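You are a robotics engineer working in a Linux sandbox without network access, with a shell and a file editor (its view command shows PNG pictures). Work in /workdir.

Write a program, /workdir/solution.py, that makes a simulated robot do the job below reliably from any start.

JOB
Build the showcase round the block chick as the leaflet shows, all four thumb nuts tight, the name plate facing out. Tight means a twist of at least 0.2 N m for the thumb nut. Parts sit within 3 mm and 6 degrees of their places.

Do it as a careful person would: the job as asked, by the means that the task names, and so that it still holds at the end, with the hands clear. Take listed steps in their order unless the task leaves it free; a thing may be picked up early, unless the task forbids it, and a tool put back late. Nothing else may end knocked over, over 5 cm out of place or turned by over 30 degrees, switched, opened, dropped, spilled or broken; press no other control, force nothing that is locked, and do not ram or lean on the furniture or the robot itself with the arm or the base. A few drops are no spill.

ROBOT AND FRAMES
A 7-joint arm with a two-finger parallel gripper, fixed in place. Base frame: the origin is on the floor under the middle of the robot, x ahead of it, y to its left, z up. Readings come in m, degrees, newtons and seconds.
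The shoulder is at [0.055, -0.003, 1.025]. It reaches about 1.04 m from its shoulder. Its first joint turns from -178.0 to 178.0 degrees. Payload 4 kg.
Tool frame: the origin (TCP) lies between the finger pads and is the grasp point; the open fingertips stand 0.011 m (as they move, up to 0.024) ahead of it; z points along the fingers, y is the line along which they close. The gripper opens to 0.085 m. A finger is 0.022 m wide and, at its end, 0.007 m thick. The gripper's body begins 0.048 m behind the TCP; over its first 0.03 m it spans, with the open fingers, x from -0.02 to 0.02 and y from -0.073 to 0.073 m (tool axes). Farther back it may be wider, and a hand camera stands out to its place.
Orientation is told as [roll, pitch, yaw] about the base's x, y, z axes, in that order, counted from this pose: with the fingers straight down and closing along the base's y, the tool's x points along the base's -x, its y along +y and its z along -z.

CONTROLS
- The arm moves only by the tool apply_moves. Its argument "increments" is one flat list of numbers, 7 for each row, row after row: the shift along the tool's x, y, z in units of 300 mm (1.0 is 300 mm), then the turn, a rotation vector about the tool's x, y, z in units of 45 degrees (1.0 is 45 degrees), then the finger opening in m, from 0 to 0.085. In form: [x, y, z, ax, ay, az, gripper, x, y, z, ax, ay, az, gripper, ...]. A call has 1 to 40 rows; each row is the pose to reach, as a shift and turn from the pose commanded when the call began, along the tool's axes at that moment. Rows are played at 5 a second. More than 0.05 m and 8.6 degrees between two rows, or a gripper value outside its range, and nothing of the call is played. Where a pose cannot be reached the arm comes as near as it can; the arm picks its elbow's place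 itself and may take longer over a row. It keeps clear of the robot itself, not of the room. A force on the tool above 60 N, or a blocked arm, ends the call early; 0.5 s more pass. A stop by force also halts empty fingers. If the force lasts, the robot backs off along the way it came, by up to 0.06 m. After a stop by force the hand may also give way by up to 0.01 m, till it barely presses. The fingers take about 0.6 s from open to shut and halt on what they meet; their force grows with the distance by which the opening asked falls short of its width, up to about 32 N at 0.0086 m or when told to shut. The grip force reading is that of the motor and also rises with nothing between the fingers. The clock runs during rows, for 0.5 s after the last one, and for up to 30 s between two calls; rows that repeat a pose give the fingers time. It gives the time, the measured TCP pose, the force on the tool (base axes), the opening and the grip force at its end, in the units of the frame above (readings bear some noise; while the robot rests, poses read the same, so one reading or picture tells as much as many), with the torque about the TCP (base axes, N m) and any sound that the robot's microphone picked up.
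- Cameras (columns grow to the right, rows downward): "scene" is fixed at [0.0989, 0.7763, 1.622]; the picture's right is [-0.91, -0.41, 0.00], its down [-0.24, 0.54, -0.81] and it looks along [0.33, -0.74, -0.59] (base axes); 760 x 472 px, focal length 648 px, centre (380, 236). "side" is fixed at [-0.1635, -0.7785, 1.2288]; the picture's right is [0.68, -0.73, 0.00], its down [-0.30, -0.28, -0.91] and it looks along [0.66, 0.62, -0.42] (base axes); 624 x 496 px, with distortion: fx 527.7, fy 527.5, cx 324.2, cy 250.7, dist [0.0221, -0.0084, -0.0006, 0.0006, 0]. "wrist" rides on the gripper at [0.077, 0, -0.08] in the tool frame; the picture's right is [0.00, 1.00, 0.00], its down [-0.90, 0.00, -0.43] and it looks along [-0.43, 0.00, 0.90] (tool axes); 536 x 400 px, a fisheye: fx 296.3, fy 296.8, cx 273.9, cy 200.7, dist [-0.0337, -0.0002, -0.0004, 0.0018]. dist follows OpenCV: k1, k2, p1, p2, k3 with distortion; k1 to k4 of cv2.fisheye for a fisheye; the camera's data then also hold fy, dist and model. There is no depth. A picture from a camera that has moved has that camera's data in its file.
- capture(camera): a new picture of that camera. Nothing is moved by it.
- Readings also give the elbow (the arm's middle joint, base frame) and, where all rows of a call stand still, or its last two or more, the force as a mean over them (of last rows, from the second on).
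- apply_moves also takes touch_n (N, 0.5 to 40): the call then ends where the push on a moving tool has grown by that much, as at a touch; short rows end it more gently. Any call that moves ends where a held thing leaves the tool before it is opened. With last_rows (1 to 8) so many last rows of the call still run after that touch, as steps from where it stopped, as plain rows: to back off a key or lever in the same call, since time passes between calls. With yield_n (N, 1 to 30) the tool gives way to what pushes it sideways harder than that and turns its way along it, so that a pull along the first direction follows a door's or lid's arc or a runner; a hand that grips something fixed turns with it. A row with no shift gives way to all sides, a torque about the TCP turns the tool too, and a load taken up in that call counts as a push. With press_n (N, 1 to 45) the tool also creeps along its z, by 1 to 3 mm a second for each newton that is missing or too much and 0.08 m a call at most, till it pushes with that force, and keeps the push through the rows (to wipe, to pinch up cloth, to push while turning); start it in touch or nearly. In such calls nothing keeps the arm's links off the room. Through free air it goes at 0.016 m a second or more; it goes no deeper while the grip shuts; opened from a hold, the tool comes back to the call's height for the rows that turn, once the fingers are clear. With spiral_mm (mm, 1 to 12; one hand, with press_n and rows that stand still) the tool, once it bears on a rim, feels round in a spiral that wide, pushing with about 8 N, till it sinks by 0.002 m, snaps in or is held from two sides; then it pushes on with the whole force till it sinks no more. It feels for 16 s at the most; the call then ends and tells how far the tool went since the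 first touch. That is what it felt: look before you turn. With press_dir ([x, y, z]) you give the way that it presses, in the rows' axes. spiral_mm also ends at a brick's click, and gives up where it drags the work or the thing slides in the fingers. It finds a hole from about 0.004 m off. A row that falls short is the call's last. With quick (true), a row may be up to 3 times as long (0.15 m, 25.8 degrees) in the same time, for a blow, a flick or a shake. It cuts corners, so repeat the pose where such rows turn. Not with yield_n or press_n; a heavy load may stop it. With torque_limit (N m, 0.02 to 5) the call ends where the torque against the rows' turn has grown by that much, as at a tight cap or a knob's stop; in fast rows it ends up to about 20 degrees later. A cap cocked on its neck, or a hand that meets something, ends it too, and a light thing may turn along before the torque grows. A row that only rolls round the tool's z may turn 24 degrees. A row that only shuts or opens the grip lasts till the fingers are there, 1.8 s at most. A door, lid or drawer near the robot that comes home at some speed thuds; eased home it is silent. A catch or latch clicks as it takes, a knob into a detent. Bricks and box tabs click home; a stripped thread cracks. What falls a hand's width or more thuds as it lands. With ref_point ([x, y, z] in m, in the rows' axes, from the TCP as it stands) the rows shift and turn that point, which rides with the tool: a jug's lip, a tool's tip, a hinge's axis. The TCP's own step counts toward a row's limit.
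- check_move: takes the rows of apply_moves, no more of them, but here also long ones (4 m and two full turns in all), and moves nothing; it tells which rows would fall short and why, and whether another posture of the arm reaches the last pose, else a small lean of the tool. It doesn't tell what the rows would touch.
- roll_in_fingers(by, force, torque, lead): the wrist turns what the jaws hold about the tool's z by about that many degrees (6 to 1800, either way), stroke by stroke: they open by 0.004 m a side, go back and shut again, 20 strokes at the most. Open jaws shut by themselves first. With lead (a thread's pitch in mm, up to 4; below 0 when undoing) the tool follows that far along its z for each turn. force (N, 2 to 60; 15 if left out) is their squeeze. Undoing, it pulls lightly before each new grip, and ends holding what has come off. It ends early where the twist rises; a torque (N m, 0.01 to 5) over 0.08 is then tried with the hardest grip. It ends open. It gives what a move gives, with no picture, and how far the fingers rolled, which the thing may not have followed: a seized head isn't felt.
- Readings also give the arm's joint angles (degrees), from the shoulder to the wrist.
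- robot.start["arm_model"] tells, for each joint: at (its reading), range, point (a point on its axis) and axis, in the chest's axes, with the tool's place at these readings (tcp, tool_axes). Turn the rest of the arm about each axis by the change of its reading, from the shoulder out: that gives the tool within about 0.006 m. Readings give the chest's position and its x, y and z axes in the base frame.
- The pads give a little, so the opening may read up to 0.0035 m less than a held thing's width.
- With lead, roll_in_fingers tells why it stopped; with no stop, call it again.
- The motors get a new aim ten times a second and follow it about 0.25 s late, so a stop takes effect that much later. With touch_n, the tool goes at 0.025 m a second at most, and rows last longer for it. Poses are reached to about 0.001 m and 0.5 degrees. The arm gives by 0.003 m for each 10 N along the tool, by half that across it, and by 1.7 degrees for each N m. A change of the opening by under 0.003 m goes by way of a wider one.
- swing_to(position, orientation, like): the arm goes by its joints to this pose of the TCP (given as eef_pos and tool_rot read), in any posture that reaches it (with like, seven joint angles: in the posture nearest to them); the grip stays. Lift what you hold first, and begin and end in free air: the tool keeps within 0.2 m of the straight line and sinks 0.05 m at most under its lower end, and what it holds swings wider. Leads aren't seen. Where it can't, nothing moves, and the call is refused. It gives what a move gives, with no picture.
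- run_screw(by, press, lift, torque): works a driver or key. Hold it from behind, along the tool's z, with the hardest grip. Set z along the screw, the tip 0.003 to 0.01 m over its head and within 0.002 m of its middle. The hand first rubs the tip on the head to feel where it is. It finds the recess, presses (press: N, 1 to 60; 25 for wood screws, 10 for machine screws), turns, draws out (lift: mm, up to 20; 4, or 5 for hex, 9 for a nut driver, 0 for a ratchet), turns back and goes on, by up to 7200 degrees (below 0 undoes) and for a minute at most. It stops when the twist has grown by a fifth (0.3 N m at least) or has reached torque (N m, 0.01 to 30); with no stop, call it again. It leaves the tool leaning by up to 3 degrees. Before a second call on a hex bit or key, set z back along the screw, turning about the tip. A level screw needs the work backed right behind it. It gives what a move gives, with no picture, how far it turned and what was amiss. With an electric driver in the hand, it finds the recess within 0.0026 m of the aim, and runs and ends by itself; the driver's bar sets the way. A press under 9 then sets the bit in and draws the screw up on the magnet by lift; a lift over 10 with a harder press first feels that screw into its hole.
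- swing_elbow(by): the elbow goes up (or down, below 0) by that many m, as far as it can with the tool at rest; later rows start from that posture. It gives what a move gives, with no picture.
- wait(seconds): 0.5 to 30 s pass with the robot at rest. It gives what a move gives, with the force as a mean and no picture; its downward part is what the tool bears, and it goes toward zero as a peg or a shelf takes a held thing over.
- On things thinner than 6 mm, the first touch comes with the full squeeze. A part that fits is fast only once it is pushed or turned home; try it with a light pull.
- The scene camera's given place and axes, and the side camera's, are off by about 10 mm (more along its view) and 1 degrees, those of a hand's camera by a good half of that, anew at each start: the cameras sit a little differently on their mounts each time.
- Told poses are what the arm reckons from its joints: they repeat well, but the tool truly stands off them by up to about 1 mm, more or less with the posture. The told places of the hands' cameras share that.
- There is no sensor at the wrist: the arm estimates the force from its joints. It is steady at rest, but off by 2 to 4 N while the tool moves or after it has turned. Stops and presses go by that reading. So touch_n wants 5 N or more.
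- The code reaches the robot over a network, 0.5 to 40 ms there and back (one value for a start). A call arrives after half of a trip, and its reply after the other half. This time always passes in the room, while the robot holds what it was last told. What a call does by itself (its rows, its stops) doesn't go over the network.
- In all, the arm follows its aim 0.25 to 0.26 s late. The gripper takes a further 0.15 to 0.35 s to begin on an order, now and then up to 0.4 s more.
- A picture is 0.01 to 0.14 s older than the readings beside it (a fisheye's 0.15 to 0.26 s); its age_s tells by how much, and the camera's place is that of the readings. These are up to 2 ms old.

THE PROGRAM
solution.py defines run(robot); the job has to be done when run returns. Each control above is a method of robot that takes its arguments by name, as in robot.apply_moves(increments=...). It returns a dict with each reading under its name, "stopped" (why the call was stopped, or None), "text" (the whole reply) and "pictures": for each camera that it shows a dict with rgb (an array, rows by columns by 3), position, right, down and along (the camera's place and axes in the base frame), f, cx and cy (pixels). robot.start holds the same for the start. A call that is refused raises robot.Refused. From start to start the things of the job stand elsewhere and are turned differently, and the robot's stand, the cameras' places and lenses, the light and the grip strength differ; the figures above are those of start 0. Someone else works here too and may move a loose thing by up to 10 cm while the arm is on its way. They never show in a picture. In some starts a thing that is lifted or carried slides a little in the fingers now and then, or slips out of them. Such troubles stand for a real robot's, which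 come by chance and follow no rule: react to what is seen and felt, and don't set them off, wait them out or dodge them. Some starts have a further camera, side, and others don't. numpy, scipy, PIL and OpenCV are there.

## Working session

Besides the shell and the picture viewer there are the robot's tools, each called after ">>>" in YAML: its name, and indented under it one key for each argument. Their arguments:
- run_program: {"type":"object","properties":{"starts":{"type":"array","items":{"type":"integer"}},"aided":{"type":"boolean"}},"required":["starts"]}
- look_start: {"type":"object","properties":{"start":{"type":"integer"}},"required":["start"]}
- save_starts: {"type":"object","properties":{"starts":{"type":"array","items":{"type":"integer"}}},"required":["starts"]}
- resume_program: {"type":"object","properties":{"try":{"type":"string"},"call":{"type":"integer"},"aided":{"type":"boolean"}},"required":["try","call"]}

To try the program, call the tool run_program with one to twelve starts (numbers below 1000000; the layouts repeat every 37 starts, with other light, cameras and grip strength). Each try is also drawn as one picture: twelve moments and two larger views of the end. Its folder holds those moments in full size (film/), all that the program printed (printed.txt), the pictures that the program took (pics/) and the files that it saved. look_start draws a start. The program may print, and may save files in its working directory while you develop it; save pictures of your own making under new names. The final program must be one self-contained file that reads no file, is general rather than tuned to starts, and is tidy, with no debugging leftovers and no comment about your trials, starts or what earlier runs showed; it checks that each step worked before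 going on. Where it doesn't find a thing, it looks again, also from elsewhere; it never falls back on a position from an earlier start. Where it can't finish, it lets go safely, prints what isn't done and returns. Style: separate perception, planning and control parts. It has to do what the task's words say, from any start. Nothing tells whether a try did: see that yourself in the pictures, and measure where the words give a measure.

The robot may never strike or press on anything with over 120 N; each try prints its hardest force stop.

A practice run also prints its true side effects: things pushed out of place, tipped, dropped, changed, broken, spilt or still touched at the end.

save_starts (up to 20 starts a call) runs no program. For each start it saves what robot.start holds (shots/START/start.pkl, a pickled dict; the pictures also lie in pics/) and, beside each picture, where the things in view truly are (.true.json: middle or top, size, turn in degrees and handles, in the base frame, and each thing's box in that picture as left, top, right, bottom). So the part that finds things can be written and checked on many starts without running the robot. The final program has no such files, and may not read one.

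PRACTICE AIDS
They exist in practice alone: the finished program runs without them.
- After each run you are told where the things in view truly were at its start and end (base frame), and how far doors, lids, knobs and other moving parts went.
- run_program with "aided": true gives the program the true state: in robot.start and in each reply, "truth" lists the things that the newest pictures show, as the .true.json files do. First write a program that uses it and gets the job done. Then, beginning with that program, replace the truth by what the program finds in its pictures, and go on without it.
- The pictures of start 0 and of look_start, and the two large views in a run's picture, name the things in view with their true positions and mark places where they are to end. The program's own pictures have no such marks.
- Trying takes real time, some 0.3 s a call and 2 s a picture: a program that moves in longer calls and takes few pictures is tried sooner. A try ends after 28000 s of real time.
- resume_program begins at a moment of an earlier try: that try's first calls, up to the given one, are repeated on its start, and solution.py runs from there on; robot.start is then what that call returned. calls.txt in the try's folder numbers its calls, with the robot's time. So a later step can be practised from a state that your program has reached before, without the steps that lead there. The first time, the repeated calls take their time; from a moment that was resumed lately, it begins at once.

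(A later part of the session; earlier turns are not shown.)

```bash
cd /workdir; cat src/60_job.py
```

```text
# ======================================================================== the job

# Where the camera looks in the tray's frame (m), the hand's heading against the tray, and its lean.
SURVEY = [(-0.24, 0, 0, 15), (0.08, -0.03, 0, -15), (0.3, 0, -10, 10), (0.3, -0.04, -90, 15), (0.1, -0.04, -90, 15),
          (-0.1, -0.04, -90, 10), (-0.3, -0.04, -90, 15), (-0.28, 0, -160, 5), (-0.04, 0, -180, -15), (0.2, 0, -180, 20)]
# Where a part that stands on the rim of its seat is tried next (mm).
PROBES = [(0, 0), (0, 0), (1.1, 0), (0, 1.1), (-1.1, 0), (0, -1.1), (1.3, 1.3), (-1.3, -1.3), (-1.3, 1.3), (1.3, -1.3)]
TRIES = 8
THREAD_PITCH = 1.0 * MM
FREE_TURN = 1950  # how far a nut surely runs before it meets the lid
STROKE = 276
JAMMED, TIGHT = 0.9, 0.35  # N m
NUT_TRAVEL = 5.5 * MM


class Unfinished(Exception):
    """The job can't go on."""


class Builder:
    def __init__(self, robot):
        self.robot, self.arm = robot, Arm(robot)
        self.scene = Scene(rough_tray(robot.start["pictures"]["scene"]))
        self.planned, self.done = [], []
        self.lost, self.just_found, self.setbacks = [], None, 0
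        self.taken_from = self.taken_as = np.eye(4)

    def room(self, but=None):
        return Room(self.scene, self.scene.without(but))

    def spots(self, part):
        return spot_targets(Room(self.scene, self.scene.without(part) + self.planned), part)

    def look(self):
        return self.arm.look(self.scene.camera)

    # ---------------------------------------------------------------- finding things

    def view_from(self, target, heading, lean, height):
        goal = viewpoint(target, heading, lean, height)
        room = self.room()
        self.arm.travel(room, room.over(goal, self.arm.load), None if self.arm.part else WIDEST)
        return self.look()

    def views_round(self, target, height):
        heading, turn = yaw_of(self.arm.tool), -np.sign(self.arm.roll + 0.1)
        return (self.view_from(target, heading + turn * angle, lean, height) for angle, lean in ((0, 20), (45, -5), (90, 10)))

    def tour(self, shift=0.0):
        tray = self.scene.tray.pose
        stations = [(carry(tray, (u + shift, v + shift, 0)), yaw_of(tray) + heading, lean, 0.31) for u, v, heading, lean in SURVEY]
        ends = [abs(roll_of(viewpoint(*stations[k])) - self.arm.roll) for k in (0, -1)]
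        return [self.view_from(*station) for station in stations[::1 if ends[0] < ends[1] else -1]]

    def survey(self):
        scene = self.scene
        for shift in (0, 0.03, -0.03):
            views = self.tour(shift)
            if not scene.calibrated:
                scene.calibrate(views)
            if scene.calibrated:
                first_sight = not scene.parts
                scene.take_stock(views)
                if first_sight:
                    scene.recalibrate(views)
                if not scene.missing():
                    return scene.add_holders()
        raise Unfinished("not found: " + ", ".join(shape.name for shape in scene.missing()))

    def search(self, part):
        """Finds a part anew: round the place where it was last seen, then all over the tray."""
        scene = self.scene
        near = list(self.views_round(np.array([*part.position[:2], scene.tray.position[2]]), 0.33 if part.riders else 0.27))
        if not scene.find_again(part, near) and not any(scene.find_again(part, self.tour(shift)) for shift in (0, 0.03)):
            raise Unfinished(f"the {part.shape.name} can't be found")
        self.just_found = part

    def seen_in(self, seat, shape):
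        """The pose at which pictures show a part in its seat: from where the hand is, else from other sides."""
        scene = self.scene
        for view in chain([self.look()], self.views_round(carry(scene.base.pose, seat.local[:3, 3]), 0.24)):
            scene.confirm(scene.base, view)
            place = scene.sight(shape, seat.local, view)
            if place is not None:
                return place
        raise Setback("it isn't in its place")

    # ---------------------------------------------------------------- taking and leaving a part

    def grasp(self, part, grasp, opening):
        """Brings the fingers round the part, where a last picture shows it, and shuts them on it."""
        arm, scene, width = self.arm, self.scene, GRIPS[part.shape].width
        if grasp is None:
            raise Setback("there is no room to grasp it")
        arm.travel(self.room(), stand_off(footing(scene, part) @ grasp), opening)
        view = self.look()
        if not scene.confirm(part, view) and part is not self.just_found:
            raise Setback("it isn't where it was")
        if part.shape is PLATE and lettering(part, view) < 0.08:
            scene.plate_back = -scene.plate_back
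            raise Setback("its lettering isn't on this side")
        self.just_found, goal = None, footing(scene, part) @ grasp
        arm.move(backed(goal, STAND_OFF - 0.015))
        if not any(arm.feel(goal, 0.005, 8) or distance(arm.tool, goal) < 1.5 * MM for _ in range(2)):
            arm.move(backed(arm.command, STAND_OFF))
            raise Setback("something is in the fingers' way")
        arm.set_grip(0.0)
        if not max(width - 4 * MM, width / 2) < arm.opening < width + 3 * MM:
            arm.release(opening)
            raise Setback("the fingers didn't shut on it")
        miss = inverse(arm.tool) @ goal
        arm.hold(part, pose(miss[:3, 3] * (1, 0, 1)) @ about("y", turn_between(arm.tool, goal)[1]) @ inverse(grasp))
        self.taken_from, self.taken_as = part.pose, arm.in_hand

    def placing(self, part, targets):
        return best_placing(self.room(part), GRIPS[part.shape], inverse(self.arm.in_hand), targets, self.arm.roll)

    def set_down(self):
        """Puts the held part back where it came from if it needs its rack or much room, else on a free spot."""
        arm, part, place = self.arm, self.arm.part, self.taken_from
        if part.shape not in (PANE, PLATE, LID):
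            targets = self.spots(part)
            _, number, turn = self.placing(part, targets)
            place = place if turn is None else targets[number][0] @ turn
        arm.travel(self.room(part), raised(place, 0.035) @ inverse(arm.in_hand))
        arm.look_at_load(self.look())
        self.sink(place, -1.5 * MM, 3 * MM, 6, 4 * MM)
        arm.release(GRIPS[part.shape].released)
        part.pose = place

    def relocate(self, part):
        self.grasp(part, *best_grasp(self.room(part), part, self.spots(part), self.arm.roll)[1:])
        self.set_down()

    def fetch(self, part, seat):
        """Takes the part for its seat; a small one that lies awkwardly is first moved to a free spot."""
        scene = self.scene
        for _ in range(3):
            target = [(scene.base.pose @ seat.local, seat.depth + 5 * MM)]
            cost, grasp, opening = best_grasp(self.room(part), part, target, self.arm.roll, plain=part.shape is NUT)
            steady = tilt_of(part.pose) < 4 and not scene.on_rim(part)
            if part.shape not in (NUT, BEARING, CHICK) or (steady and cost < 6):
                return self.grasp(part, grasp, opening)
            self.relocate(part)
        raise Setback("there is no room to grasp it")

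    # ---------------------------------------------------------------- putting a part in

    def aim(self, part, seat, turn):
        """Looks at the held part and at its seat from close by, and gives the seat's pose."""
        arm, scene, room = self.arm, self.scene, self.room(part)
        tool = raised(scene.base.pose @ seat.local @ turn, seat.depth + 0.04) @ inverse(arm.in_hand)
        if part.shape is not PLATE:
            tool = room.over(shifted(tool, carry(about("z", yaw_of(tool)), (0.03, 0, 0))), arm.load)
        arm.travel(room, tool)
        view = self.look()
        if not arm.look_at_load(view) and self.setbacks < 2:
            raise Setback("it can't be made out in the fingers")
        slid = distance(arm.in_hand, self.taken_as) > (2.5 if part.shape is NUT else 12) * MM
        if slid or np.linalg.norm(turn_between(arm.in_hand, self.taken_as)) > 8:
            raise Setback("it has slid in the fingers")
        place = scene.locate(seat, view)
        if place is None:
            self.lost.append(scene.base)
            raise Setback("its seat isn't where it was")
        return place @ turn

    def sink(self, place, level, step, force, enough):
        """Lowers the held part along the upright axis of a pose to a level over it; gives the height that it reached.

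        After a touch it pushes again, till it is down far enough or that gains nothing.
        """
        arm, part = self.arm, self.arm.part

        def height():
            return carry(inverse(place), part.position)[2]

        for push in range(6):
            before = height()
            levels = np.linspace(before, level, 2 + int(abs(before - level) / step))[1:]
            rows = [reaching(place @ pose(each * UP) @ inverse(arm.in_hand), foot_of(arm.load)) for each in levels]
            if arm.play(rows, touch_n=force) or height() < enough or (push and before - height() < MM):
                break
        return height()

    def lower(self, part, place, depth):
        """Lowers the held part into its seat; False if it stands on something or is turned in the fingers by that."""
        arm, home = self.arm, min(8 * MM, 0.55 * depth)

        def turned():
            return part.shape in (POST, PANE, LID) and arm.load_has_turned(self.look(), self.scene.without(part))

        if part.shape in (POST, PANE):
            if self.sink(place, depth - 7 * MM, 2 * MM, 6, depth - 5 * MM) > depth - 4 * MM or turned():
                return False
            self.sink(place, 6 * MM, 5 * MM, 10, home)
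        if self.sink(place, -2 * MM, 2 * MM, 6 if part.shape in (NUT, LID) else 8, min(2 * MM, home)) > home and part.shape is PLATE:
            arm.seek()
        return part.position[2] - place[2, 3] < home and not turned()

    def insert(self, part, seat):
        """Puts the held part into its seat, trying round about where it doesn't go in at once."""
        arm = self.arm
        turn = self.placing(part, [(self.scene.base.pose @ seat.local, seat.depth + 5 * MM)])[2]
        if turn is None:
            raise Setback("it can't be put in as it is held")
        for probe in PROBES:
            place = self.aim(part, seat, turn) @ pose((*np.multiply(probe, MM), 0))
            entry = reaching(place @ pose((seat.depth + 8 * MM) * UP) @ inverse(arm.in_hand), foot_of(arm.load))
            arm.travel(self.room(part), entry)
            if self.lower(part, place, seat.depth):
                return
            if part.shape is NUT:
                self.turn_nut(part, -20, 0)  # frees a thread that has caught
            arm.move(reaching(raised(arm.command, entry[2, 3] - arm.command[2, 3]), foot_of(arm.load)), 0.01)
        raise Setback("it doesn't go in")

    # ---------------------------------------------------------------- the nuts

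    def turn_nut(self, nut, angle, press):
        """Turns the held nut clockwise about its own axis, pressed down a little."""
        start = self.arm.command
        self.arm.play([raised(swung(start, -each, nut.position), -press - THREAD_PITCH * each / 360)
                       for each in np.linspace(0, angle, int(abs(angle) / 8) + 2)], torque_limit=JAMMED)

    def run_down(self, place, turned):
        """Spins the nut down its rod with a light grip, in long strokes."""
        arm, grip = self.arm, GRIPS[NUT]
        tool = raised(place, -THREAD_PITCH * turned / 360) @ grip.grasp(0, 3.5 * MM, 0, 0)
        tool = swung(tool, STROKE / 2 - roll_of(tool), place[:3, 3])
        arm.travel(self.room(), reaching(raised(tool, 0.015), np.zeros(3)), grip.released)
        if not arm.feel(tool, 0.005, 8) and distance(arm.tool, tool) > 2 * MM:
            raise Setback("something is in the fingers' way")
        arm.set_grip(grip.width - 5 * MM)
        while True:
            if abs(arm.opening - grip.width) > 3 * MM:
                raise Unfinished("a nut isn't on its rod")
            stroke = min(STROKE, FREE_TURN - turned)
            free = arm.spin(stroke, torque_limit=JAMMED)
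            turned += stroke
            stroke = min(STROKE, FREE_TURN - turned)
            if not free or stroke < 90:
                return
            arm.spin(-stroke, THREAD_PITCH * stroke / 360, regrip=grip.width + 8 * MM)

    def tighten(self):
        """Turns the nut between the fingers till it has stopped them twice in a row."""
        arm, stops = self.arm, 0
        for _ in range(8):
            arm.take(self.robot.roll_in_fingers(by=60 if stops else 360, force=15, torque=TIGHT, lead=THREAD_PITCH / MM))
            stops = stops + 1 if "twist" in (arm.reply["stopped"] or "") else 0
            if stops == 2:
                return True
        return False

    def screw(self, seat, place, turned):
        try:
            self.run_down(place, turned)
            if self.tighten():
                self.done.append(seat)
        finally:
            self.arm.release(GRIPS[NUT].released)

    # ---------------------------------------------------------------- the steps

    def persist(self, part, action):
        """Tries an action on a part till it works. After a setback it empties the hand and looks for what is lost."""
        for self.setbacks in range(TRIES):
            try:
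                if self.arm.part:
                    self.set_down()
                while self.lost:
                    self.search(self.lost[-1])
                    self.lost.pop()
                return action()
            except (Setback, self.robot.Refused) as setback:
                print(f"{part.shape.name}: {setback}; trying again")
                if part in self.scene.parts and part not in self.lost:
                    self.lost.insert(0, part)
        raise Unfinished(f"the {part.shape.name} went wrong {TRIES} times")

    def make_room(self):
        """Slides the base to where all of the job is in reach, after moving small parts that would be in the way."""
        scene = self.scene
        place, in_the_way = best_base_place(scene)
        case = finished_case(place)
        for nut in scene.all(NUT):
            room = Room(scene, [scene.tray, *scene.holders, *scene.all(PLATE), *case])
            later = 0 if nut in in_the_way else best_grasp(room, nut, spot_targets(room, nut), 0)[0]
            if later > 5 and best_grasp(self.room(nut), nut, self.spots(nut), 0)[0] < later - 2:
                in_the_way.append(nut)
        self.planned = case[:1]
        for part in in_the_way:
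            self.persist(part, lambda: self.relocate(part))
        self.planned, origin = [], scene.base.pose
        if distance(place, origin) > 5 * MM:
            self.persist(scene.base, lambda: self.slide_base(origin, place))

    def slide_base(self, origin, place):
        """Slides the base by its pin, unless it is no longer where the move was planned from."""
        base, arm, grip = self.scene.base, self.arm, GRIPS[BASE]
        if distance(base.pose, origin) > 5 * MM:
            return
        room, grasps = self.room(base), [grip.grasp(heading, *grip.styles[0][2:]) for heading in grip.headings]
        costs = [room.cost(base.pose @ grasp, 0.03, grip.width, NOTHING) + abs(roll_of(base.pose @ grasp) - arm.roll) / 300
                 for grasp in grasps]
        self.grasp(base, grasps[np.argmin(costs)], 0.03)
        arm.feel(shifted(arm.command, (place[:3, 3] - base.position) * (1, 1, 0)), 0.004, 20)
        arm.release(0.04)
        self.search(base)

    def mount(self, part, seat):
        """Takes a part to its seat, leaves it there, and sees that it is in."""
        arm, scene, turned = self.arm, self.scene, 0
        self.fetch(part, seat)
        try:
            self.insert(part, seat)
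            if part.shape is NUT:
                turned = np.clip(arm.roll + STROKE / 2, 120, STROKE)
                self.turn_nut(part, turned, MM)
        except Slip:
            if np.linalg.norm((scene.base.pose @ seat.local)[:2, 3] - part.position[:2]) > 0.04:
                raise
        arm.release(GRIPS[part.shape].released)
        place = self.seen_in(seat, part.shape)
        scene.parts.remove(part)
        scene.base.riders.append((part.shape, raised(seat.local, -NUT_TRAVEL if part.shape is NUT else 0)))
        return place, turned

    def build(self):
        self.survey()
        self.make_room()
        for shape, seats in LEAFLET:
            for seat in sorted(seats, key=lambda seat: -np.linalg.norm(carry(self.scene.base.pose, seat.local[:3, 3]) - SHOULDER)):
                part = min(self.scene.all(shape), key=lambda part: np.linalg.norm(part.position - SHOULDER))
                place, turned = self.persist(part, lambda: self.mount(part, seat))
                if shape is NUT:
                    self.persist(part, lambda: self.screw(seat, place, turned))
                else:
                    self.done.append(seat)

    def withdraw(self):
        """Sets a part that is still held down, and takes the hand clear of the work."""
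        arm = self.arm
        if arm.part:
            self.set_down()
        arm.move(reaching(raised(self.room().over(arm.command), 0.06), np.zeros(3)))


def run(robot):
    builder = Builder(robot)
    try:
        builder.build()
    except (Unfinished, Setback, robot.Refused) as trouble:
        print(f"Stopped: {trouble}.")
    try:
        builder.withdraw()
    except (Setback, robot.Refused) as trouble:
        print(f"The hand couldn't withdraw: {trouble}.")
    undone = [shape.name for shape, seats in LEAFLET for seat in seats if seat not in builder.done]
    print(f"Not in place or not tight: {', '.join(undone)}." if undone else "The showcase is built.")
```

```bash
cd /workdir; cat src/50_control.py src/35_scene.py; cat tmp/hook.py
```

```text
# ======================================================================== control

class Setback(Exception):
    """A step went wrong in a way that another try may mend."""


class Slip(Setback):
    """The part has left the fingers."""


class Arm:
    """The robot's controls in terms of poses. It knows the part that it holds, and notices when that is gone."""

    def __init__(self, robot):
        self.robot, self.grip = robot, WIDEST
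        self.part, self.in_hand, self.held_width = None, np.eye(4), 0
        self.take(robot.start)

    def take(self, reply, aim=None):
        self.reply, self.opening = reply, reply["opening"]
        self.tool = pose(reply["eef_pos"], Rotation.from_euler("xyz", reply["tool_rot"], degrees=True).as_matrix()) @ DOWN
        arrived = aim is not None and not reply["stopped"] and distance(aim, self.tool) < 2.5 * MM
        self.command = blend(aim, self.tool, 0.5) if arrived else self.tool
        if self.part:
            self.part.pose = self.tool @ self.in_hand
            if self.opening < max(self.held_width - 3 * MM, self.held_width / 2):
                self.let_be()
                raise Slip("it slipped out of the fingers")

    @property
    def load(self):
        return load_of(self.part.shape, inverse(self.in_hand)) if self.part else NOTHING

    @property
    def roll(self):
        roll, joint = roll_of(self.tool), self.reply["joint angles"][6]
        return roll - 360 * np.sign(roll) if abs(roll) > 120 and roll * joint < 0 else roll

    def send(self, rows, aim, **options):
        """Plays rows of a shift, a turn and an opening; False if something stopped them."""
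        increments = [float(value) for shift, turn, grip in rows for value in (*np.divide(shift, 0.3), *np.divide(turn, 45), grip)]
        self.take(self.robot.apply_moves(increments=increments, **options), aim)
        return not self.reply["stopped"]

    def play(self, poses, **options):
        """Goes through the poses; False if something stopped it."""
        while poses:
            turns = [turn_between(self.command, place) for place in poses[:40]]
            count = next((k for k, turn in enumerate(turns) if k and np.linalg.norm(turn) > 170), len(turns))
            rows = [(carry(inverse(self.command), place[:3, 3]), turn, self.grip) for place, turn in zip(poses[:count], turns)]
            if not self.send(rows, poses[count - 1], **options):
                return False
            poses = poses[count:]
        return True

    def line(self, start, goal, length):
        foot = foot_of(self.load)
        return [reaching(place, foot) for place in steps(start, goal, length, 4)]

    def move(self, goal, length=0.02):
        """A short straight move through free air."""
        rows = self.line(self.command, goal, length)
        if not self.play(rows + rows[-1:]):
            raise Setback("the hand was stopped")

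    def feel(self, goal, length, force):
        """A straight move that ends at a touch; False if it did."""
        return self.play(self.line(self.command, goal, length), touch_n=force)

    def travel(self, room, goal, grip=None):
        """Goes over everything to the goal, first drawing a held part gently up."""
        self.grip = self.grip if grip is None else grip
        start, rows = self.command, []
        if self.part and room.over(start, self.load)[2, 3] > start[2, 3] + 0.03:
            rows = self.line(start, raised(start, 0.03), 0.01)
            start = rows[-1]
        if not self.play(rows + room.route(start, self.roll, goal, self.load) + [goal]):
            raise Setback("the hand was stopped on its way")
        if distance(self.tool, goal) > 5 * MM or np.linalg.norm(turn_between(self.tool, goal)) > 3:
            self.swing(room, goal)

    def swing(self, room, goal):
        """Reaches a goal that the arm's present posture fell short of."""
        self.move(room.over(self.tool, self.load))
        over = reaching(raised(room.over(goal, self.load), 0.05), foot_of(self.load))
        angles = Rotation.from_matrix((over @ DOWN)[:3, :3]).as_euler("xyz", degrees=True)
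        self.take(self.robot.swing_to(position=over[:3, 3].tolist(), orientation=angles.tolist()))
        self.move(room.over(goal, self.load))
        self.move(goal)

        self.grip = opening
        self.send([((0, 0, 0), (0, 0, 0), opening)], self.command)

    def spin(self, angle, sink=0.0, regrip=None, **options):
        """Rolls about the tool's own axis; with regrip, the fingers open that wide for it, and then shut again."""
        count = int(np.ceil(abs(angle) / 23))
        rows = [((0, 0, sink), (0, 0, angle * k / count), regrip or self.grip) for k in range(count + 1)]
        if regrip:
            rows = [((0, 0, 0), (0, 0, 0), regrip), *rows, (*rows[-1][:2], self.grip)]
        return self.send(rows if sink or regrip else rows[1:], backed(self.command, -sink) @ about("z", angle), **options)

    def seek(self):
        """Presses the held part down while feeling round for the opening."""
        self.send([((0, 0, 0), (0, 0, 0), self.grip)] * 2, None, press_n=9, spiral_mm=3, press_dir=(-self.command[2, :3]).tolist())

    def hold(self, part, in_hand):
        self.part, self.in_hand, self.held_width, part.held = part, in_hand, self.opening, True
        part.pose = self.tool @ in_hand

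    def look_at_load(self, view):
        """Notes how the picture shows the held part to sit; False if it can't be made out."""
        place = see_in_hand(self.part, view, self.tool)
        if place is not None:
            self.part.pose, self.in_hand = place, inverse(self.tool) @ place
        return place is not None

    def load_has_turned(self, view, others):
        place = see_in_hand(self.part, view, self.tool, others)
        return place is not None and np.linalg.norm(turn_between(self.part.pose, place)[:2]) > 3

    def let_be(self):
        if self.part:
            self.part.held, self.part = False, None

    def release(self, opening):
        """Opens, and draws the fingers back."""
        self.let_be()
        self.set_grip(opening)
        self.move(backed(self.command, STAND_OFF))

    def look(self, camera):
        return View(self.robot.capture(camera="wrist")["pictures"]["wrist"], camera, self.opening)


class Scene:
    """What is known of the table: the tray, its holders and the parts."""

    KIT = ((BASE, 1), (LID, 1), (TURNTABLE, 1), (POST, 4), (PANE, 4), (BEARING, 1), (CHICK, 1), (PLATE, 1), (NUT, 4))

    def __init__(self, tray):
        self.tray = Part(TRAY, tray)
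        self.camera = Camera()
        self.calibrated = False
        self.parts, self.holders = [], []
        self.plate_back = tray[:3, 1]  # the way that the back of the name plate is taken to face

    @property
    def base(self):
        return self.all(BASE)[0]

    @property
    def things(self):
        return self.without(None)

    def without(self, part):
        return [self.tray, *self.holders, *(member for other in self.parts if other is not part for member in other.members)]

    def all(self, shape):
        return [part for part in self.parts if part.shape is shape]

    def missing(self):
        return [shape for shape, count in self.KIT if len(self.all(shape)) < count]

    def outside(self, points):
        """How far the points lie outside the mat (below 0: inside)."""
        local = carry(inverse(self.tray.pose), points)[..., :2]
        return np.max(abs(local) - np.array(TRAY_HALF) * MM, -1)

    def ground(self, points):
        return self.tray.position[2] - MAT_OVER_TABLE * MM * (self.outside(points) > 2 * MM)

    def chart(self, views, cell=0.002, height=0.0):
        return Map(views, raised(self.tray.pose, height), np.array(TRAY_HALF) * MM + 0.14, cell)

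    def calibrate(self, views):
        """Finds the tray, and the camera's mount and the mat's height from the big flat parts."""
        self.camera.balance(views)
        chart = Map(views, self.tray.pose, (0.62, 0.38), 0.004)
        self.tray.pose = chart.matches(TRAY, 1, np.arange(-15, 15.1, 1.5))[0][1]
        lid, turntable, base = (Part(shape, chart.matches(shape, 1)[0][1]) for shape in (LID, TURNTABLE, BASE))
        fit([lid, turntable, base], views, reaches=(12, 9, 6, 4, 3, 2), calibrate=True)
        for view in views:
            view.develop()
        self.tray.pose = pose([*self.tray.position[:2], lid.position[2]], self.tray.pose[:3, :3])
        fit([self.tray], views, [lid, turntable, base])
        self.calibrated = self.tray.recognised and sum(part.recognised for part in (lid, turntable, base)) >= 2

    def take_stock(self, views):
        """Finds the parts that are still missing."""
        coarse, fine = self.chart(views, 0.004), self.chart(views)
        for shape, count in self.KIT:
            if len(self.all(shape)) < count:
                self.parts += self.find(shape, count - len(self.all(shape)), coarse if shape.radius > 0.07 else fine)

    def recalibrate(self, views):
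        level = [part for part in self.parts if part.shape not in (NUT, CHICK, PLATE) and self.lies_flat(part)]
        before = level[0].position[2]
        fit(level, views, self.things, reaches=(3, 2, 2), calibrate=True)
        self.tray.pose = raised(self.tray.pose, level[0].position[2] - before)
        for part in self.parts:
            if part not in level:
                part.pose = raised(part.pose, level[0].position[2] - before)
                fit([part], views, self.things, reaches=(3, 2))

    def add_holders(self):
        self.holders = [Part(HOLDERS[part.shape], part.pose) for part in self.parts if part.shape in HOLDERS]

    def lies_flat(self, part):
        return tilt_of(part.pose) < 0.3 and abs(part.position[2] - self.tray.position[2]) < 0.5 * MM

    def find(self, shape, count, chart):
        """Up to count parts of this shape that are not among the known ones."""
        found = []
        for score, place in chart.matches(shape, count + 7):
            if len(found) == count or score < 0.12:
                break
            known = self.parts + found
            if any(self.overlap(Part(shape, place), other) for other in known):
                continue
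            turns = (0, 90, 180, 270) if shape in (BASE, CHICK) else (0, 22, 45, 67) if shape is POST else (0,)
            if shape is PLATE and place[:3, 1] @ self.plate_back < 0:
                turns = (180,)
            part = self.settle(shape, [place @ about("z", turn) for turn in turns], chart.views)
            if part.recognised and not any(self.overlap(part, other) for other in known):
                found.append(part)
        return found

    @staticmethod
    def overlap(part, other):
        """Whether a find is only another sight of a known part."""
        if other.held:
            return False
        local = carry(inverse(other.pose), part.middle)
        bounds = other.shape.solids[:, :4]
        return np.all((local[:2] > bounds[:, ::2].min(0) - 5 * MM) & (local[:2] < bounds[:, 1::2].max(0) + 5 * MM))

    def settle(self, shape, starts, views):
        """The best fit from these starts: standing on the ground, or tipped where that agrees better."""
        def tried(place, errors, reaches):
            part = Part(shape, place)
            fit([part], views, self.things, errors, reaches)
            return part

        def merit(part, edges_due=1):
            return part.merit(edges_due) + 0.4 * marks_seen(part, views)

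        def merit_tipped(part):
            return merit(part, 0.85 * flat.edges_seen)

        middle = pose(shape.height / 2 * UP)
        views = [view for view in views if shape.radius > 0.07 or unhidden(view, (starts[0] @ middle)[None, :3, 3], [])[0]] or views
        flat = max((tried(upright([*place[:2, 3], self.ground(place[:3, 3])], yaw_of(place)), FLAT, (6, 4, 2.5, 2))
                    for place in starts), key=merit)
        if len(views) < 2 or shape in (*HOLDERS, LID):
            return flat
        if shape is BASE:
            tipped = tried(flat.pose, NEARLY_FLAT, (4, 3, 2))
            return tipped if tilt_of(tipped.pose) > 0.5 and tipped.quality > flat.quality + 0.02 else flat
        if flat.quality > shape.agreement + 0.2 and not self.on_rim(flat):
            return flat
        tips = [np.eye(4)] + [about(axis, angle) for axis in "xy" for angle in (-30, 30)]
        starts = [flat.pose @ about("z", turn) @ middle @ tip @ inverse(middle)
                  for turn in ((0, 90, 180, 270) if shape.repeat else (0,)) for tip in tips]
        rough = sorted((tried(place, LOOSE, (8, 5, 3)) for place in starts), key=merit_tipped)
        tipped = max((tried(part.pose, LOOSE, (4, 2.5, 2, 2)) for part in rough[-3:]), key=merit_tipped)
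        return tipped if tilt_of(tipped.pose) > 5 and merit_tipped(tipped) > merit(flat) + 0.04 else flat

    def on_rim(self, part):
        return abs(self.outside(part.position) - 2 * MM) < part.shape.radius + 5 * MM

    def find_again(self, part, views):
        """Gives a part that was lost the pose at which the pictures show it; False if they don't."""
        self.parts.remove(part)
        found = self.find_build(part, views) if part.riders else self.find(part.shape, 1, self.chart(views))
        self.parts.append(part)
        if found:
            part.pose = found[0].pose
        return bool(found)

    def find_build(self, base, views):
        """The base with what is mounted on it, sought by the lid where that is on."""
        shape, local = next((rider for rider in base.riders if rider[0] is LID), (BASE, np.eye(4)))
        trials = [base.at(place @ about("z", turn) @ inverse(local))
                  for _, place in self.chart(views, 0.004, local[2, 3]).matches(shape, 2) for turn in range(0, 360, 90)]
        for trial in trials:
            fit([trial], views, self.things, FLAT, (9, 6, 4, 2.5, 2))
        best = max(trials, key=lambda trial: trial.quality)
        return [best] if best.recognised else []

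    def confirm(self, part, view):
        """Follows the part in a new picture; False if it isn't about where it was."""
        trial = part.at(part.pose)
        fit([trial], [view], self.without(part), FLAT, (8, 5, 3, 2, 2))
        if trial.recognised and distance(trial.pose, part.pose) < 8 * MM:
            part.pose = trial.pose
            return True
        return False

    def sight(self, shape, local, view):
        """The pose at which the picture shows a shape that is to be at this place on the base; None if it doesn't."""
        place = self.base.pose @ local
        others = [thing for thing in self.things if thing.shape is not shape or distance(thing.pose, place) > 10 * MM]
        trials = [Part(shape, place @ pose((x * MM, y * MM, 0))) for x, y in ((0, 0), (2, 0), (0, 2), (-2, 0), (0, -2))]
        for trial in trials:
            fit([trial], [view], others, ON_BASE, (4, 3, 2, 2))
        best = max(trials, key=lambda trial: trial.quality - 0.04 * distance(trial.pose, place) / MM)
        return best.pose if best.recognised and distance(best.pose, place) < 3.5 * MM else None

    def locate(self, seat, view):
        """The seat's pose as the picture shows it: by the things that guide the part in, else by the whole build."""
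        place = self.by_guides(seat, view)
        if place is None and self.confirm(self.base, view):
            place = self.by_guides(seat, view)
            return self.base.pose @ seat.local if place is None else place
        return place

    def by_guides(self, seat, view):
        sights = [(self.sight(shape, local, view), (self.base.pose @ local)[:3, 3]) for shape, local in seat.guides]
        pairs = np.array([(expected, seen[:3, 3]) for seen, expected in sights if seen is not None])
        if not len(pairs):
            return None
        middles = pairs.mean(0)
        before, after = (pairs - middles).transpose(1, 0, 2)
        turn = np.degrees(np.sum(np.cross(before, after)[:, 2]) / (np.sum(before ** 2) + 1e-9))
        return upright(middles[1], turn) @ shifted(self.base.pose @ seat.local, -middles[0])


def see_in_hand(part, view, tool, others=()):
    """The pose of a held part, which may have slid or turned between the pads; None if it can't be made out."""
    def tried(drop, turn, errors, reaches=(9, 6, 4, 2.5, 2, 2)):
        pads = backed(tool, -0.01)
        trial = part.at(raised(pads @ about("y", turn) @ inverse(pads) @ part.pose, -drop))
        fit([trial], [view], others, errors, reaches, tool[:3, :3])
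        return trial

    def merit(trial):
        moved = distance(trial.pose, part.pose) / MM + np.linalg.norm(turn_between(trial.pose, part.pose))
        return trial.merit(0.8 * firm.edges_seen) - 0.002 * moved

    firm = best = tried(0, 0, FIRM, (5, 3, 2, 2))
    for enough, errors, drops, turns in ((0.88, SLID, (-4, 0, 4, 8), (0,)),
                                         (0.65, HANGING, np.arange(-4, min(33, part.shape.height / MM), 4), range(-24, 25, 6))):
        if merit(best) < enough and part.shape is not NUT:
            slid = max((tried(drop * MM, turn, errors) for drop in drops for turn in turns), key=merit)
            best = slid if merit(slid) > merit(best) + 0.1 else best
    return best.pose if merit(best) > 0.45 else None


# ---- DEV HOOK
import pickle, time, traceback
np.set_printoptions(precision=1, suppress=True, linewidth=200)
_L = open("log.txt", "w"); _B = {}; _n = [0, 0, 0]
_KEY = {"base": BASE, "lid": LID, "turntable": TURNTABLE, "post": POST, "pane": PANE, "bearing": BEARING, "plate": PLATE, "nut": NUT, "chick": CHICK}
class _Abort(BaseException): pass
def _log(*a):
    b = _B.get("b"); t = b.arm.reply.get("time_s", 0) if b else 0
    print(f"{t:6.1f} c{_n[1]}", *a, file=_L, flush=True)
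def _p(m): return "None" if m is None else f"{m[:3,3]*1000} y{yaw_of(m):.1f} t{tilt_of(m):.1f}"
def _true(part):
    T = _B.get("truth") or []
    T = T["things"] if isinstance(T, dict) else T
    C = [t for t in T if any(k in t["name"] and s is part.shape for k, s in _KEY.items())]
    if not C: return ""
    c = carry(part.pose, [0, {BASE: -0.01, CHICK: 0.004}.get(part.shape, 0), part.shape.height / 2])
    t = min(C, key=lambda t: np.linalg.norm(t["centre"] - c)); r = part.shape.repeat
    if part.shape is NUT and np.linalg.norm(t["centre"] - c) > 0.03: return ""
    return f"ERR{(c - t['centre'])*1000}" + (f" dy{(yaw_of(part.pose) - t['yaw'] + r/2) % r - r/2:.1f}" if r else "") + (f" TILT{t['tilt']}" if t["tilt"] else "")
class _Robot:
    def __init__(s, r): s.r = r; s.start = r.start; s.Refused = r.Refused
    def __getattr__(s, k):
        def f(**kw):
            _n[1] += 1
            try: r = getattr(s.r, k)(**kw)
            except s.Refused as e: _log("REFUSED", k, e); raise
            if r.get("truth"): _B["truth"] = r["truth"]
            if k != "capture":
                txt = r["text"]; snd = [l for l in txt.split("\n") if "sound" in l.lower() or "heard" in l.lower()]
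                if r["stopped"] or snd or k != "apply_moves" or VERBOSE:
                    _log("   >", k[:5], len(kw.get("increments", [])) // 7, {a[:5]: b for a, b in kw.items() if a in ("by", "touch_n")}, np.array(r["eef_pos"]) * 1000, np.array(r["tool_rot"]), "F", np.array(r["contact_force"]), "Tz", r["wrist_torque"][2], f"o{r['opening']*1000:.1f} g{r['grasp_force']}", "J7", round(r["joint angles"][6]), (r["stopped"] or "").replace("stopped in ", "").replace("the force on the tool changed by as much as was asked", "touch")[:60], snd or "", r.get("fingers rolled", ""))
                if r.get("time_s", 0) > LIMIT: raise _Abort("time")
            return r
        return f
def _state(b):
    names = {s: k for k, s in _KEY.items()}
    return dict(parts=[(names[m.shape], m.pose, m is not p, m.held) for p in b.scene.parts for m in p.members], tray=b.scene.tray.pose, mount=b.scene.camera.mount, gains=b.scene.camera.gains,
                holders=[([k for k, s in _KEY.items() if HOLDERS.get(s) is p.shape][0], p.pose) for p in b.scene.holders], in_hand=b.arm.in_hand, tool=b.arm.tool, call=_n[1], filled=len(b.done))
def _wrap(cls, name, before=None, after=None):
    old = getattr(cls, name)
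    def new(self, *a, **k):
        ctx = before(self, *a, **k) if before else None
        r = old(self, *a, **k)
        if after: after(self, r, ctx, *a, **k)
        return r
    setattr(cls, name, new)
def _look(b, v, ctx):
    import inspect
    who = [f.function for f in inspect.stack(0)[2:5] if f.function not in ("new", "<listcomp>", "<lambda>", "<genexpr>")][0]
    _n[0] += 1
    pic = dict(rgb=v.rgb, position=v.told[:3, 3], right=v.told[:3, 0], down=v.told[:3, 1], along=v.told[:3, 2], f=v.focal[0], fy=v.focal[1], cx=v.centre[0], cy=v.centre[1], dist=v.distortion)
    pickle.dump(dict(pictures=dict(wrist=pic), arm=dict(opening=v.opening), truth=_B.get("truth"), state=_state(b)), open(f"v{_n[0]:03d}_{who}.pkl", "wb"))
_wrap(Builder, "look", after=_look)
_fit = fit; _last = []
def fit(parts, *a, **k):
    _fit(parts, *a, **k); _last.append(parts[0]); del _last[:-90]
def _q(m): return next((f"q{p.quality:.2f}/{p.edges_seen}" for p in _last if p.pose is m), f"best q{max(p.quality for p in _last):.2f}")
def _pre(self, part, *a): _last.clear(); return getattr(part, "pose", None)
_wrap(Scene, "confirm", _pre, lambda s, r, c, p, v: _log(f"  v{_n[0]} confirm", p.shape.name, r, _q(_last[-1].pose), "d", (_last[-1].position - c[:3, 3]) * 1000, _true(p)))
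_wrap(Scene, "sight", _pre, lambda s, r, c, sh, local, v: _log(f"  v{_n[0]} sight", sh.name, _q(r), "NONE" if r is None else (r[:3, 3] - (s.base.pose @ local)[:3, 3]) * 1000, "" if r is None else _true(Part(sh, r))))
_sih = see_in_hand
def see_in_hand(part, view, tool, *a):
    _last.clear(); r = _sih(part, view, tool, *a)
    _log(f"  v{_n[0]} hand", part.shape.name, _q(r), f"n{len(_last)}", "NONE" if r is None else f"tool d{(r[:3, 3] - part.position) @ tool[:3, :3] * 1000} r{turn_between(inverse(tool) @ part.pose, inverse(tool) @ r)} " + _true(part.at(r)))
    return r
def _survey(b, r, ctx):
    _log("mount", b.scene.camera.mount[:3, 3] * 1000, turn_between(np.eye(4), b.scene.camera.mount), "tray", _p(b.scene.tray.pose))
    _B["truth"] = b.robot.start.get("truth")
    for p in b.scene.parts: _log("  survey", p.shape.name, _p(p.pose), f"q{p.quality:.2f}", _true(p))
_wrap(Builder, "survey", after=_survey)
_wrap(Builder, "search", lambda b, p, *a: _log("SEARCH", p.shape.name, _p(p.pose)), lambda b, r, c, p, *a: _log("FOUND", p.shape.name, _p(p.pose), _true(p)))
_wrap(Builder, "grasp", lambda b, p, g, o: g is None or _log("GRASP", p.shape.name, f"lean {tilt_of(g @ DOWN):.0f} at", g[:3, 3] * 1000, f"open {o*1000:.0f}"), lambda b, r, c, p, *a: _log("   held", f"{b.arm.opening*1000:.1f} g{b.arm.reply['grasp_force']}"))
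_wrap(Builder, "sink", after=lambda b, r, c, p, level, *a: _log(f"   sink to {level*1000:.1f}: {r*1000:.1f}"))
_wrap(Builder, "lower", after=lambda b, r, c, p, *a: _log("   lower", r, p.shape.name))
_wrap(Builder, "relocate", lambda b, p: _log("RELOCATE", p.shape.name))
_wrap(Builder, "set_down", lambda b: _log("SET DOWN"))
_wrap(Builder, "mount", lambda b, p, s: _log("MOUNT", p.shape.name, f"cpu {time.process_time():.0f} real {time.time() - _B['t0']:.0f}"))
_wrap(Arm, "swing", lambda a, room, goal: _log("SWING", _p(goal), _p(a.tool)))
_wrap(Builder, "__init__", after=lambda b, *a: _B.update(b=b))
for _name in ("turn_nut", "screw"):
    _wrap(Builder, _name, lambda b, *a: (globals().update(VERBOSE=True), _log("SCREW", _p(b.arm.tool), _p(a[0].pose) if isinstance(a[0], Part) else _p(a[1])))[0], lambda *a: globals().update(VERBOSE=False))
_print = print
def print(*a, **k):
    if "file" not in k:
        _log("PRINT", *a); _n[2] += "trying again" in str(a)
        if _n[2] > SETBACKS: raise _Abort("setbacks")
    _print(*a, **k)
_run = run
def run(robot):
    _B["t0"] = time.time()
    try: _run(_Robot(robot))
    except _Abort as e: _log("ABORT", e); _print("ABORT", e)
    except Exception: _log(traceback.format_exc()); raise
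    _log("END real", round(time.time() - _B["t0"]))
VERBOSE, LIMIT, SETBACKS = False, 1400, 8
```

```bash
cd /workdir; cat src/10_geometry.py src/20_models.py
```

```text
"""Builds the showcase round the block chick.

Sections: geometry, models of the parts and the hand, perception, planning, control, and the job.
Poses are 4 x 4 matrices in the base frame, in metres; angles are in degrees.
"""
from functools import lru_cache
from itertools import chain

import cv2
import numpy as np
from scipy.spatial import cKDTree
from scipy.spatial.transform import Rotation

MM = 0.001
UP = np.array([0.0, 0.0, 1.0])


# ======================================================================== geometry

def pose(position=(0, 0, 0), axes=np.eye(3)):
    result = np.eye(4)
    result[:3, :3], result[:3, 3] = axes, position
    return result


def about(axis, angle):
    """The turn about the x, y or z axis, as a pose."""
    first, second = {"x": (1, 2), "y": (2, 0), "z": (0, 1)}[axis]
    cos, sin, result = np.cos(np.radians(angle)), np.sin(np.radians(angle)), np.eye(4)
    result[[first, first, second, second], [first, second, first, second]] = cos, -sin, sin, cos
    return result


def inverse(frame):
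    return pose(-frame[:3, :3].T @ frame[:3, 3], frame[:3, :3].T)


def carry(frame, points):
    return np.asarray(points, float) @ frame[:3, :3].T + frame[:3, 3]


def shifted(frame, by):
    return pose(frame[:3, 3] + by, frame[:3, :3])


def raised(frame, by):
    return shifted(frame, by * UP)


def backed(frame, by):
    return shifted(frame, -by * frame[:3, 2])


def yaw_of(frame):
    """The turn about the vertical, taken from the y axis, which a lean about that axis leaves alone."""
    return np.degrees(np.arctan2(-frame[0, 1], frame[1, 1]))


def tilt_of(frame):
    return np.degrees(np.arccos(np.clip(frame[2, 2], -1, 1)))


def upright(position, yaw=0.0):
    return pose(position) @ about("z", yaw)


def distance(first, second):
    return np.linalg.norm(first[:3, 3] - second[:3, 3])


def turn_between(first, second):
    """The rotation vector that takes the first pose to the second, in the axes of the first."""
    return Rotation.from_matrix(first[:3, :3].T @ second[:3, :3]).as_rotvec(degrees=True)


def blend(first, second, share):
    turn = Rotation.from_rotvec(share * turn_between(first, second), degrees=True).as_matrix()
    return pose(first[:3, 3] + share * (second[:3, 3] - first[:3, 3]), first[:3, :3] @ turn)


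def wrap(angle):
    return (angle + 180) % 360 - 180


def ramp(value, zero, one):
    return np.clip((value - zero) / (one - zero), 0, 1)


# ======================================================================== models
# Figures are in mm. A part's frame has its origin in the middle of its underside; its front is -y.
# A solid is a row (x0, x1, y0, y1, z0, z1, round). An edge sample is a row of its point, the normals
# of its two faces, the colour mix that falls across it, and whether it also shows from above as a crease.

BRIGHT = np.array([0.33, 0.33, 0.33, 0.0])  # weights of red, green, blue and yellowness
WARM = np.array([0.7, 0.0, -0.7, 0.0])
RED = np.array([0.8, -0.4, -0.4, 0.0])
GOLD = np.array([0.0, 0.0, 0.0, 1.0])
MINT = np.array([-0.2, 0.8, -0.2, 0.0])
ANY = np.zeros(4)

ROD_PLACES = [(68, 68), (-68, 68), (-68, -68), (68, -68)]
ROD_TOP = 134
SLOT_Y = -96


def box(x0, x1, y0, y1, z0, z1):
    return [x0, x1, y0, y1, z0, z1, 0]


def slab(half_x, half_y, z0, z1, y=0):
    return box(-half_x, half_x, y - half_y, y + half_y, z0, z1)


def disc(radius, z0, z1, x=0, y=0):
    return [x - radius, x + radius, y - radius, y + radius, z0, z1, 1]


def samples(points, first, second, mix, crease=False):
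    columns = np.broadcast_arrays(np.asarray(points, float) * MM, first, second)
    return np.hstack([*columns, np.tile([*mix, crease], (len(points), 1))])


def circle(radius, x=0, y=0, count=32):
    """An outline, as points and outward normals."""
    angles = np.arange(count) * 2 * np.pi / count
    normals = np.stack([np.cos(angles), np.sin(angles)], 1)
    return normals * radius + (x, y), normals


def polygon(corners, step):
    points, normals = [], []
    for start, end in zip(np.array(corners, float), np.roll(corners, -1, 0)):
        length = np.linalg.norm(end - start)
        count = max(1, int(length / step))
        points += [start + (end - start) * (k + 1) / (count + 1) for k in range(count)]
        normals += [np.array([end[1] - start[1], start[0] - end[0]]) / length] * count
    return np.array(points), np.array(normals)


def rectangle(solid, step):
    x0, x1, y0, y1 = solid[:4]
    return polygon([(x0, y0), (x1, y0), (x1, y1), (x0, y1)], step)


def sides(xs, ys, axis):
    """Two opposite sides of a rectangle, which face along the axis."""
    points = np.array([(x, y) for x in xs for y in ys])
    return points, np.sign(points) * axis


def fourfold(corners, step):
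    turns = ([[1, 0], [0, 1]], [[0, 1], [-1, 0]], [[-1, 0], [0, -1]], [[0, -1], [1, 0]])
    return polygon(np.vstack([np.array(corners) @ turn for turn in turns]), step)


def edge(outline, height, mix, face=1, crease=False, hole=False):
    """The samples of an outline at a height, as the edge of a face that looks up (1) or down (-1)."""
    points, normals = (np.pad(values, ((0, 0), (0, 1))) for values in outline)
    return samples(points + height * UP, face * UP, -normals if hole else normals, mix, crease)


def prism(outline, bottom, top, mix, hole=False):
    return np.vstack([edge(outline, top, mix, hole=hole), edge(outline, bottom, mix, face=-1, hole=hole)])


def uprights(solid, step, mix):
    heights = np.arange(solid[4] + step / 2, solid[5], step)
    return np.vstack([samples([(x, y, z) for z in heights], [sx, 0, 0], [0, sy, 0], mix)
                      for x, sx in zip(solid[0:2], (-1, 1)) for y, sy in zip(solid[2:4], (-1, 1))])


def block(solid, step, mix):
    return np.vstack([prism(rectangle(solid, step), solid[4], solid[5], mix), uprights(solid, step, mix)])


def skin(solid, step=4):
    """Points on the top and the sides of a solid."""
    x0, x1, y0, y1, z0, z1, is_round = solid
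    axes = [np.linspace(a, b, 2 + int((b - a) / step)) for a, b in ((x0, x1), (y0, y1), (z0, z1))]
    points = np.stack(np.meshgrid(*axes), -1).reshape(-1, 3)
    points = points[np.isin(points[:, 0], (x0, x1)) | np.isin(points[:, 1], (y0, y1)) | (points[:, 2] == z1)]
    if is_round:
        middle = np.array([x0 + x1, y0 + y1]) / 2
        offset = points[:, :2] - middle
        points[:, :2] = middle + offset * (np.abs(offset).max(1) / (np.hypot(*offset.T) + 1e-9))[:, None]
    return points * MM


def corners_of(boxes):
    return np.stack([boxes[:, (x, y, z)] for x in (0, 1) for y in (2, 3) for z in (4, 5)], 1)


def within(half_x, half_y, y=0):
    return lambda u, v: (abs(u) < half_x) & (abs(v - y) < half_y)


def border(inner_x, inner_y, width):
    return lambda u, v: within(inner_x + width, inner_y + width)(u, v) & ~within(inner_x, inner_y)(u, v)


def annulus(inner, outer):
    return lambda u, v: (np.hypot(u, v) >= inner) & (np.hypot(u, v) < outer)


class Shape:
    """What a thing is like: its solids, its edges, and the pattern of colours by which it is found.

    pattern: rows (colour, height, weight, region). repeat: the turn after which it looks the same (0 if round).
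    held_edges: those that show in the hand, if they differ. agreement: the least share of its edges that a true find has.
    marks: a colour and the points of its surface that have it; they tell its front from its other sides.
    """

    def __init__(self, name, solids, edges=(), pattern=(), repeat=360, held_edges=(), agreement=0.55,
                 marks=None, one_colour=False, clear=False):
        self.name, self.pattern, self.repeat, self.agreement = name, pattern, repeat, agreement
        self.marks, self.one_colour, self.clear = marks, one_colour, clear
        self.solids = np.array(solids, float) * ([MM] * 6 + [1])
        self.edges = np.vstack([np.zeros((0, 14)), *edges])
        self.held_edges = np.vstack(held_edges) if held_edges else self.edges
        self.skin = np.vstack([skin(solid) for solid in solids])
        self.corners = corners_of(self.solids).reshape(-1, 3)
        self.height = self.solids[:, 5].max()
        self.radius = np.hypot(self.skin[:, 0], self.skin[:, 1]).max()


TRAY_HALF = (390, 156)
MAT_OVER_TABLE = 9
TRAY = Shape(
    "tray",
    [slab(394, 2, -9, 7, y) for y in (-158, 158)] + [box(x - 2, x + 2, -160, 160, -9, 7) for x in (-392, 392)],
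    [prism(rectangle(slab(*TRAY_HALF, 0, 0), 14), 0, 6, WARM, hole=True)],
    [("blue", 0, 1, border(360, 126, 28)), ("blue", 0, -1, border(394, 160, 28))], repeat=180, agreement=0.4)

SLOT_SOLID = slab(40.5, 7.7, 18, 26, SLOT_Y)
SLOT = Shape(
    "slot", [SLOT_SOLID],
    [edge(rectangle(SLOT_SOLID, 7), 26, BRIGHT, crease=True),
     edge(rectangle(slab(37, 3.2, 0, 0, SLOT_Y), 7), 26, BRIGHT, crease=True, hole=True)])

BASE = Shape(
    "base",
    [box(-88, 88, -108, 88, 0, 18), slab(79, 56.6, 18, 21), slab(56.6, 79, 18, 21), SLOT_SOLID, disc(4, 21, 41)]
    + [disc(2.5, 18, ROD_TOP, x, y) for x, y in ROD_PLACES],
    [prism(rectangle(box(-88, 88, -108, 88, 0, 0), 8), 0, 18, WARM),
     prism(fourfold([(56.6, -79), (56.6, -56.6), (79, -56.6)], 7), 18, 21, -WARM), SLOT.edges]
    + [edge(circle(2.5, x, y, 12), ROD_TOP, BRIGHT) for x, y in ROD_PLACES],
    [("dark", 20, 0.6, lambda u, v: within(76, 76)(u, v) & (np.hypot(u, v) > 50) & (np.minimum(abs(u), abs(v)) < 55)),
     ("brown", 20, 0.4, lambda u, v: within(86, 12, -94)(u, v) & (abs(u) > 44)),
     ("dark", 20, -0.5, border(82, 82, 16))])

BEARING = Shape(
    "bearing", [disc(21, 0, 10)],
    [edge(circle(21, count=48), 10, BRIGHT, crease=True), edge(circle(5.1, count=16), 10, BRIGHT, crease=True, hole=True)],
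    [("white", 10, 1, annulus(7, 19)), ("white", 10, -1, annulus(24, 30))], repeat=0)

TURNTABLE = Shape(
    "turntable", [disc(48, 0, 6), disc(22.6, 6, 18), disc(3, 18, 27)],
    [prism(circle(48, count=72), 0, 6, RED), edge(circle(3, count=12), 27, -RED)],
    [("red", 5, 1, annulus(24, 46)), ("red", 5, -1, annulus(52, 62))], repeat=0)

CHICK_YELLOW = [slab(12.8, 12.8, 30, 54), slab(12.4, 20.6, 5, 30), slab(20.4, 12.5, 5, 30), slab(4.5, 4.5, 14, 29, 24)]
CHICK_BEAK = slab(4, 4, 34, 43, -16)
CHICK = Shape(
    "chick", CHICK_YELLOW + [CHICK_BEAK, box(-12, 12, -20, 4, 0, 5)],
    [block(solid, 3, GOLD) for solid in CHICK_YELLOW] + [block(CHICK_BEAK, 2, RED)],
    [("gold", 20, 0.5, within(16, 16)), ("gold", 50, 0.5, within(11, 11)), ("gold", 20, -0.3, annulus(36, 44)),
     ("red", 38, 0.3, within(4, 4, -16))], agreement=0.5, one_colour=True,
    marks=("red", [(0, -16.5, 43.5), (0, -20.5, 38.5)]))

ROD_TIP = Shape("rod tip", [disc(2.5, -10, 0)], [edge(circle(2.5, count=32), 0, BRIGHT)], repeat=0)

POST_TOP = [edge(fourfold([(3.7, -10.2), (10.2, -10.2), (10.2, -3.7), (5.8, -3.7), (5.8, 3.7)], 2), 100, BRIGHT, crease=True),
            edge(rectangle(slab(3.2, 3.2, 0, 0), 2.5), 100, BRIGHT, crease=True, hole=True)]
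POST = Shape(
    "post", [slab(11, 11, 0, 100)], POST_TOP,
    [("white", 100, 1, lambda u, v: within(11, 11)(u, v) & (np.minimum(abs(u), abs(v)) > 3)),
     ("white", 100, -1, border(14, 14, 6)), ("blue", 0, 0.4, border(14, 14, 6))], repeat=90,
    held_edges=[*POST_TOP, uprights(slab(11, 11, 0, 60), 6, ANY),
                edge(fourfold([(4, -11), (11, -11), (11, -4)], 1.4), 0, ANY, face=-1)])

PANE_SIDES = sides(np.linspace(-57, 57, 20), (-2.2, 2.2), (0, 1))
PANE_ENDS = sides((-61.5, 61.5), np.linspace(-0.6, 0.6, 10), (1, 0))
PANE = Shape(
    "pane", [slab(61.5, 2, 0, 95)], [edge(PANE_SIDES, 95, MINT, crease=True), prism(PANE_ENDS, 0, 95, MINT)],
    [("mint", 95, 1, within(60, 2.1)), ("mint", 95, -1, border(63, 5, 5)), ("blue", 0, 0.4, border(63, 10, 15))],
    repeat=180, clear=True,
    held_edges=[edge(PANE_SIDES, 95, ANY, crease=True), edge(PANE_ENDS, 95, ANY, crease=True), edge(PANE_ENDS, 0, MINT, face=-1),
                uprights(slab(61.5, 2.2, 0, 80), 8, MINT)])

LID = Shape(
    "lid", [slab(82, 82, 0, 8.5), disc(13.5, 8.5, 24), disc(16, 24, 32)],
    [prism(rectangle(slab(82, 82, 0, 0), 8), 0, 8.5, WARM), edge(rectangle(slab(54, 54, 0, 0), 8), 8.5, WARM, crease=True, hole=True),
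     edge(circle(16), 32, GOLD)],
    [("brown", 8, 1, border(57, 57, 23)), ("brown", 8, -0.5, border(38, 38, 13)), ("brown", 8, -0.5, border(85, 85, 10))],
    repeat=90)

NUT = Shape(
    "nut", [disc(13.2, 0, 11), disc(8, 11, 14)],
    [edge(circle(13.8, count=56), 11.5, GOLD), edge(circle(12, count=24), 0, GOLD, face=-1)],
    [("gold", 4, 1, annulus(0, 11)), ("gold", 4, -1, annulus(19, 24))], repeat=0, agreement=0.45,
    held_edges=[edge(circle(14.4, count=56), 11.5, GOLD), edge(circle(13.3, count=56), 4.5, ANY, face=-1)])

PLATE_EDGES = [edge(rectangle(slab(36, 2.3, 0, 0), 3), 27.5, GOLD), uprights(slab(36, 2.3, 8, 28), 2, GOLD)]
PLATE = Shape(
    "name plate", [slab(36, 2, 0, 28)], PLATE_EDGES,
    [("gold", 25, 1, within(35, 2.1)), ("gold", 25, -1, lambda u, v: within(42, 17)(u, v) & (abs(v) > 11))], repeat=180,
    held_edges=[*PLATE_EDGES, edge(rectangle(slab(34, 2.3, 0, 0), 3), 0, GOLD, face=-1)])

HOLDERS = {POST: Shape("stud", [disc(3, 0, 16)]), PANE: Shape("rack", [slab(43, 6.5, 0, 15)], clear=True),
           PLATE: Shape("rack", [slab(26, 6, 0, 6)], clear=True)}

WIDEST = 0.085
FINGER_HALF_WIDTH = 0.011
CAMERA_PLACE = np.array([0.077, 0.0, -0.08])
CAMERA_AXIS = np.array([-0.43, 0.0, 0.903])


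def tip_lead(opening):
    """How far the fingertips stand ahead of the TCP."""
    return np.interp(opening, [0, 0.027, 0.042, 0.06, 0.085], [0.024, 0.0234, 0.0218, 0.0185, 0.011])


@lru_cache
def hand_boxes(opening, shut_to):
    """The hand's half on the side of +y as it shuts, in the tool frame; the first four boxes are the finger."""
    inner, pad, tip, root = shut_to / 2 / MM, opening / 2 / MM, tip_lead(shut_to) / MM, tip_lead(opening) / MM
    return np.array([
        (-11, 11, inner, pad + 8, root - 18, tip), (-11, 11, inner, pad + 13, root - 38, tip - 18),
        (-14, 14, inner + 2, pad + 31, root - 58, tip - 38), (-20, 20, inner + 2, max(pad + 31, 64), -98, min(tip - 56, -40)),
        (-20, 20, 0, 45, -330, -48), (-38, 38, 0, 42, -330, -98), (-54, 0, 0, 24, -330, -80), (60, 104, 0, 22, -330, -78),
        (0, 60, 0, 22, -330, -98), (-42, 92, 0, 46, -330, -133)]) * MM


@lru_cache
def hand_corners(opening, shut_to):
    corners = corners_of(hand_boxes(opening, shut_to))
    return np.hstack([corners, corners * (1, -1, 1)])
```

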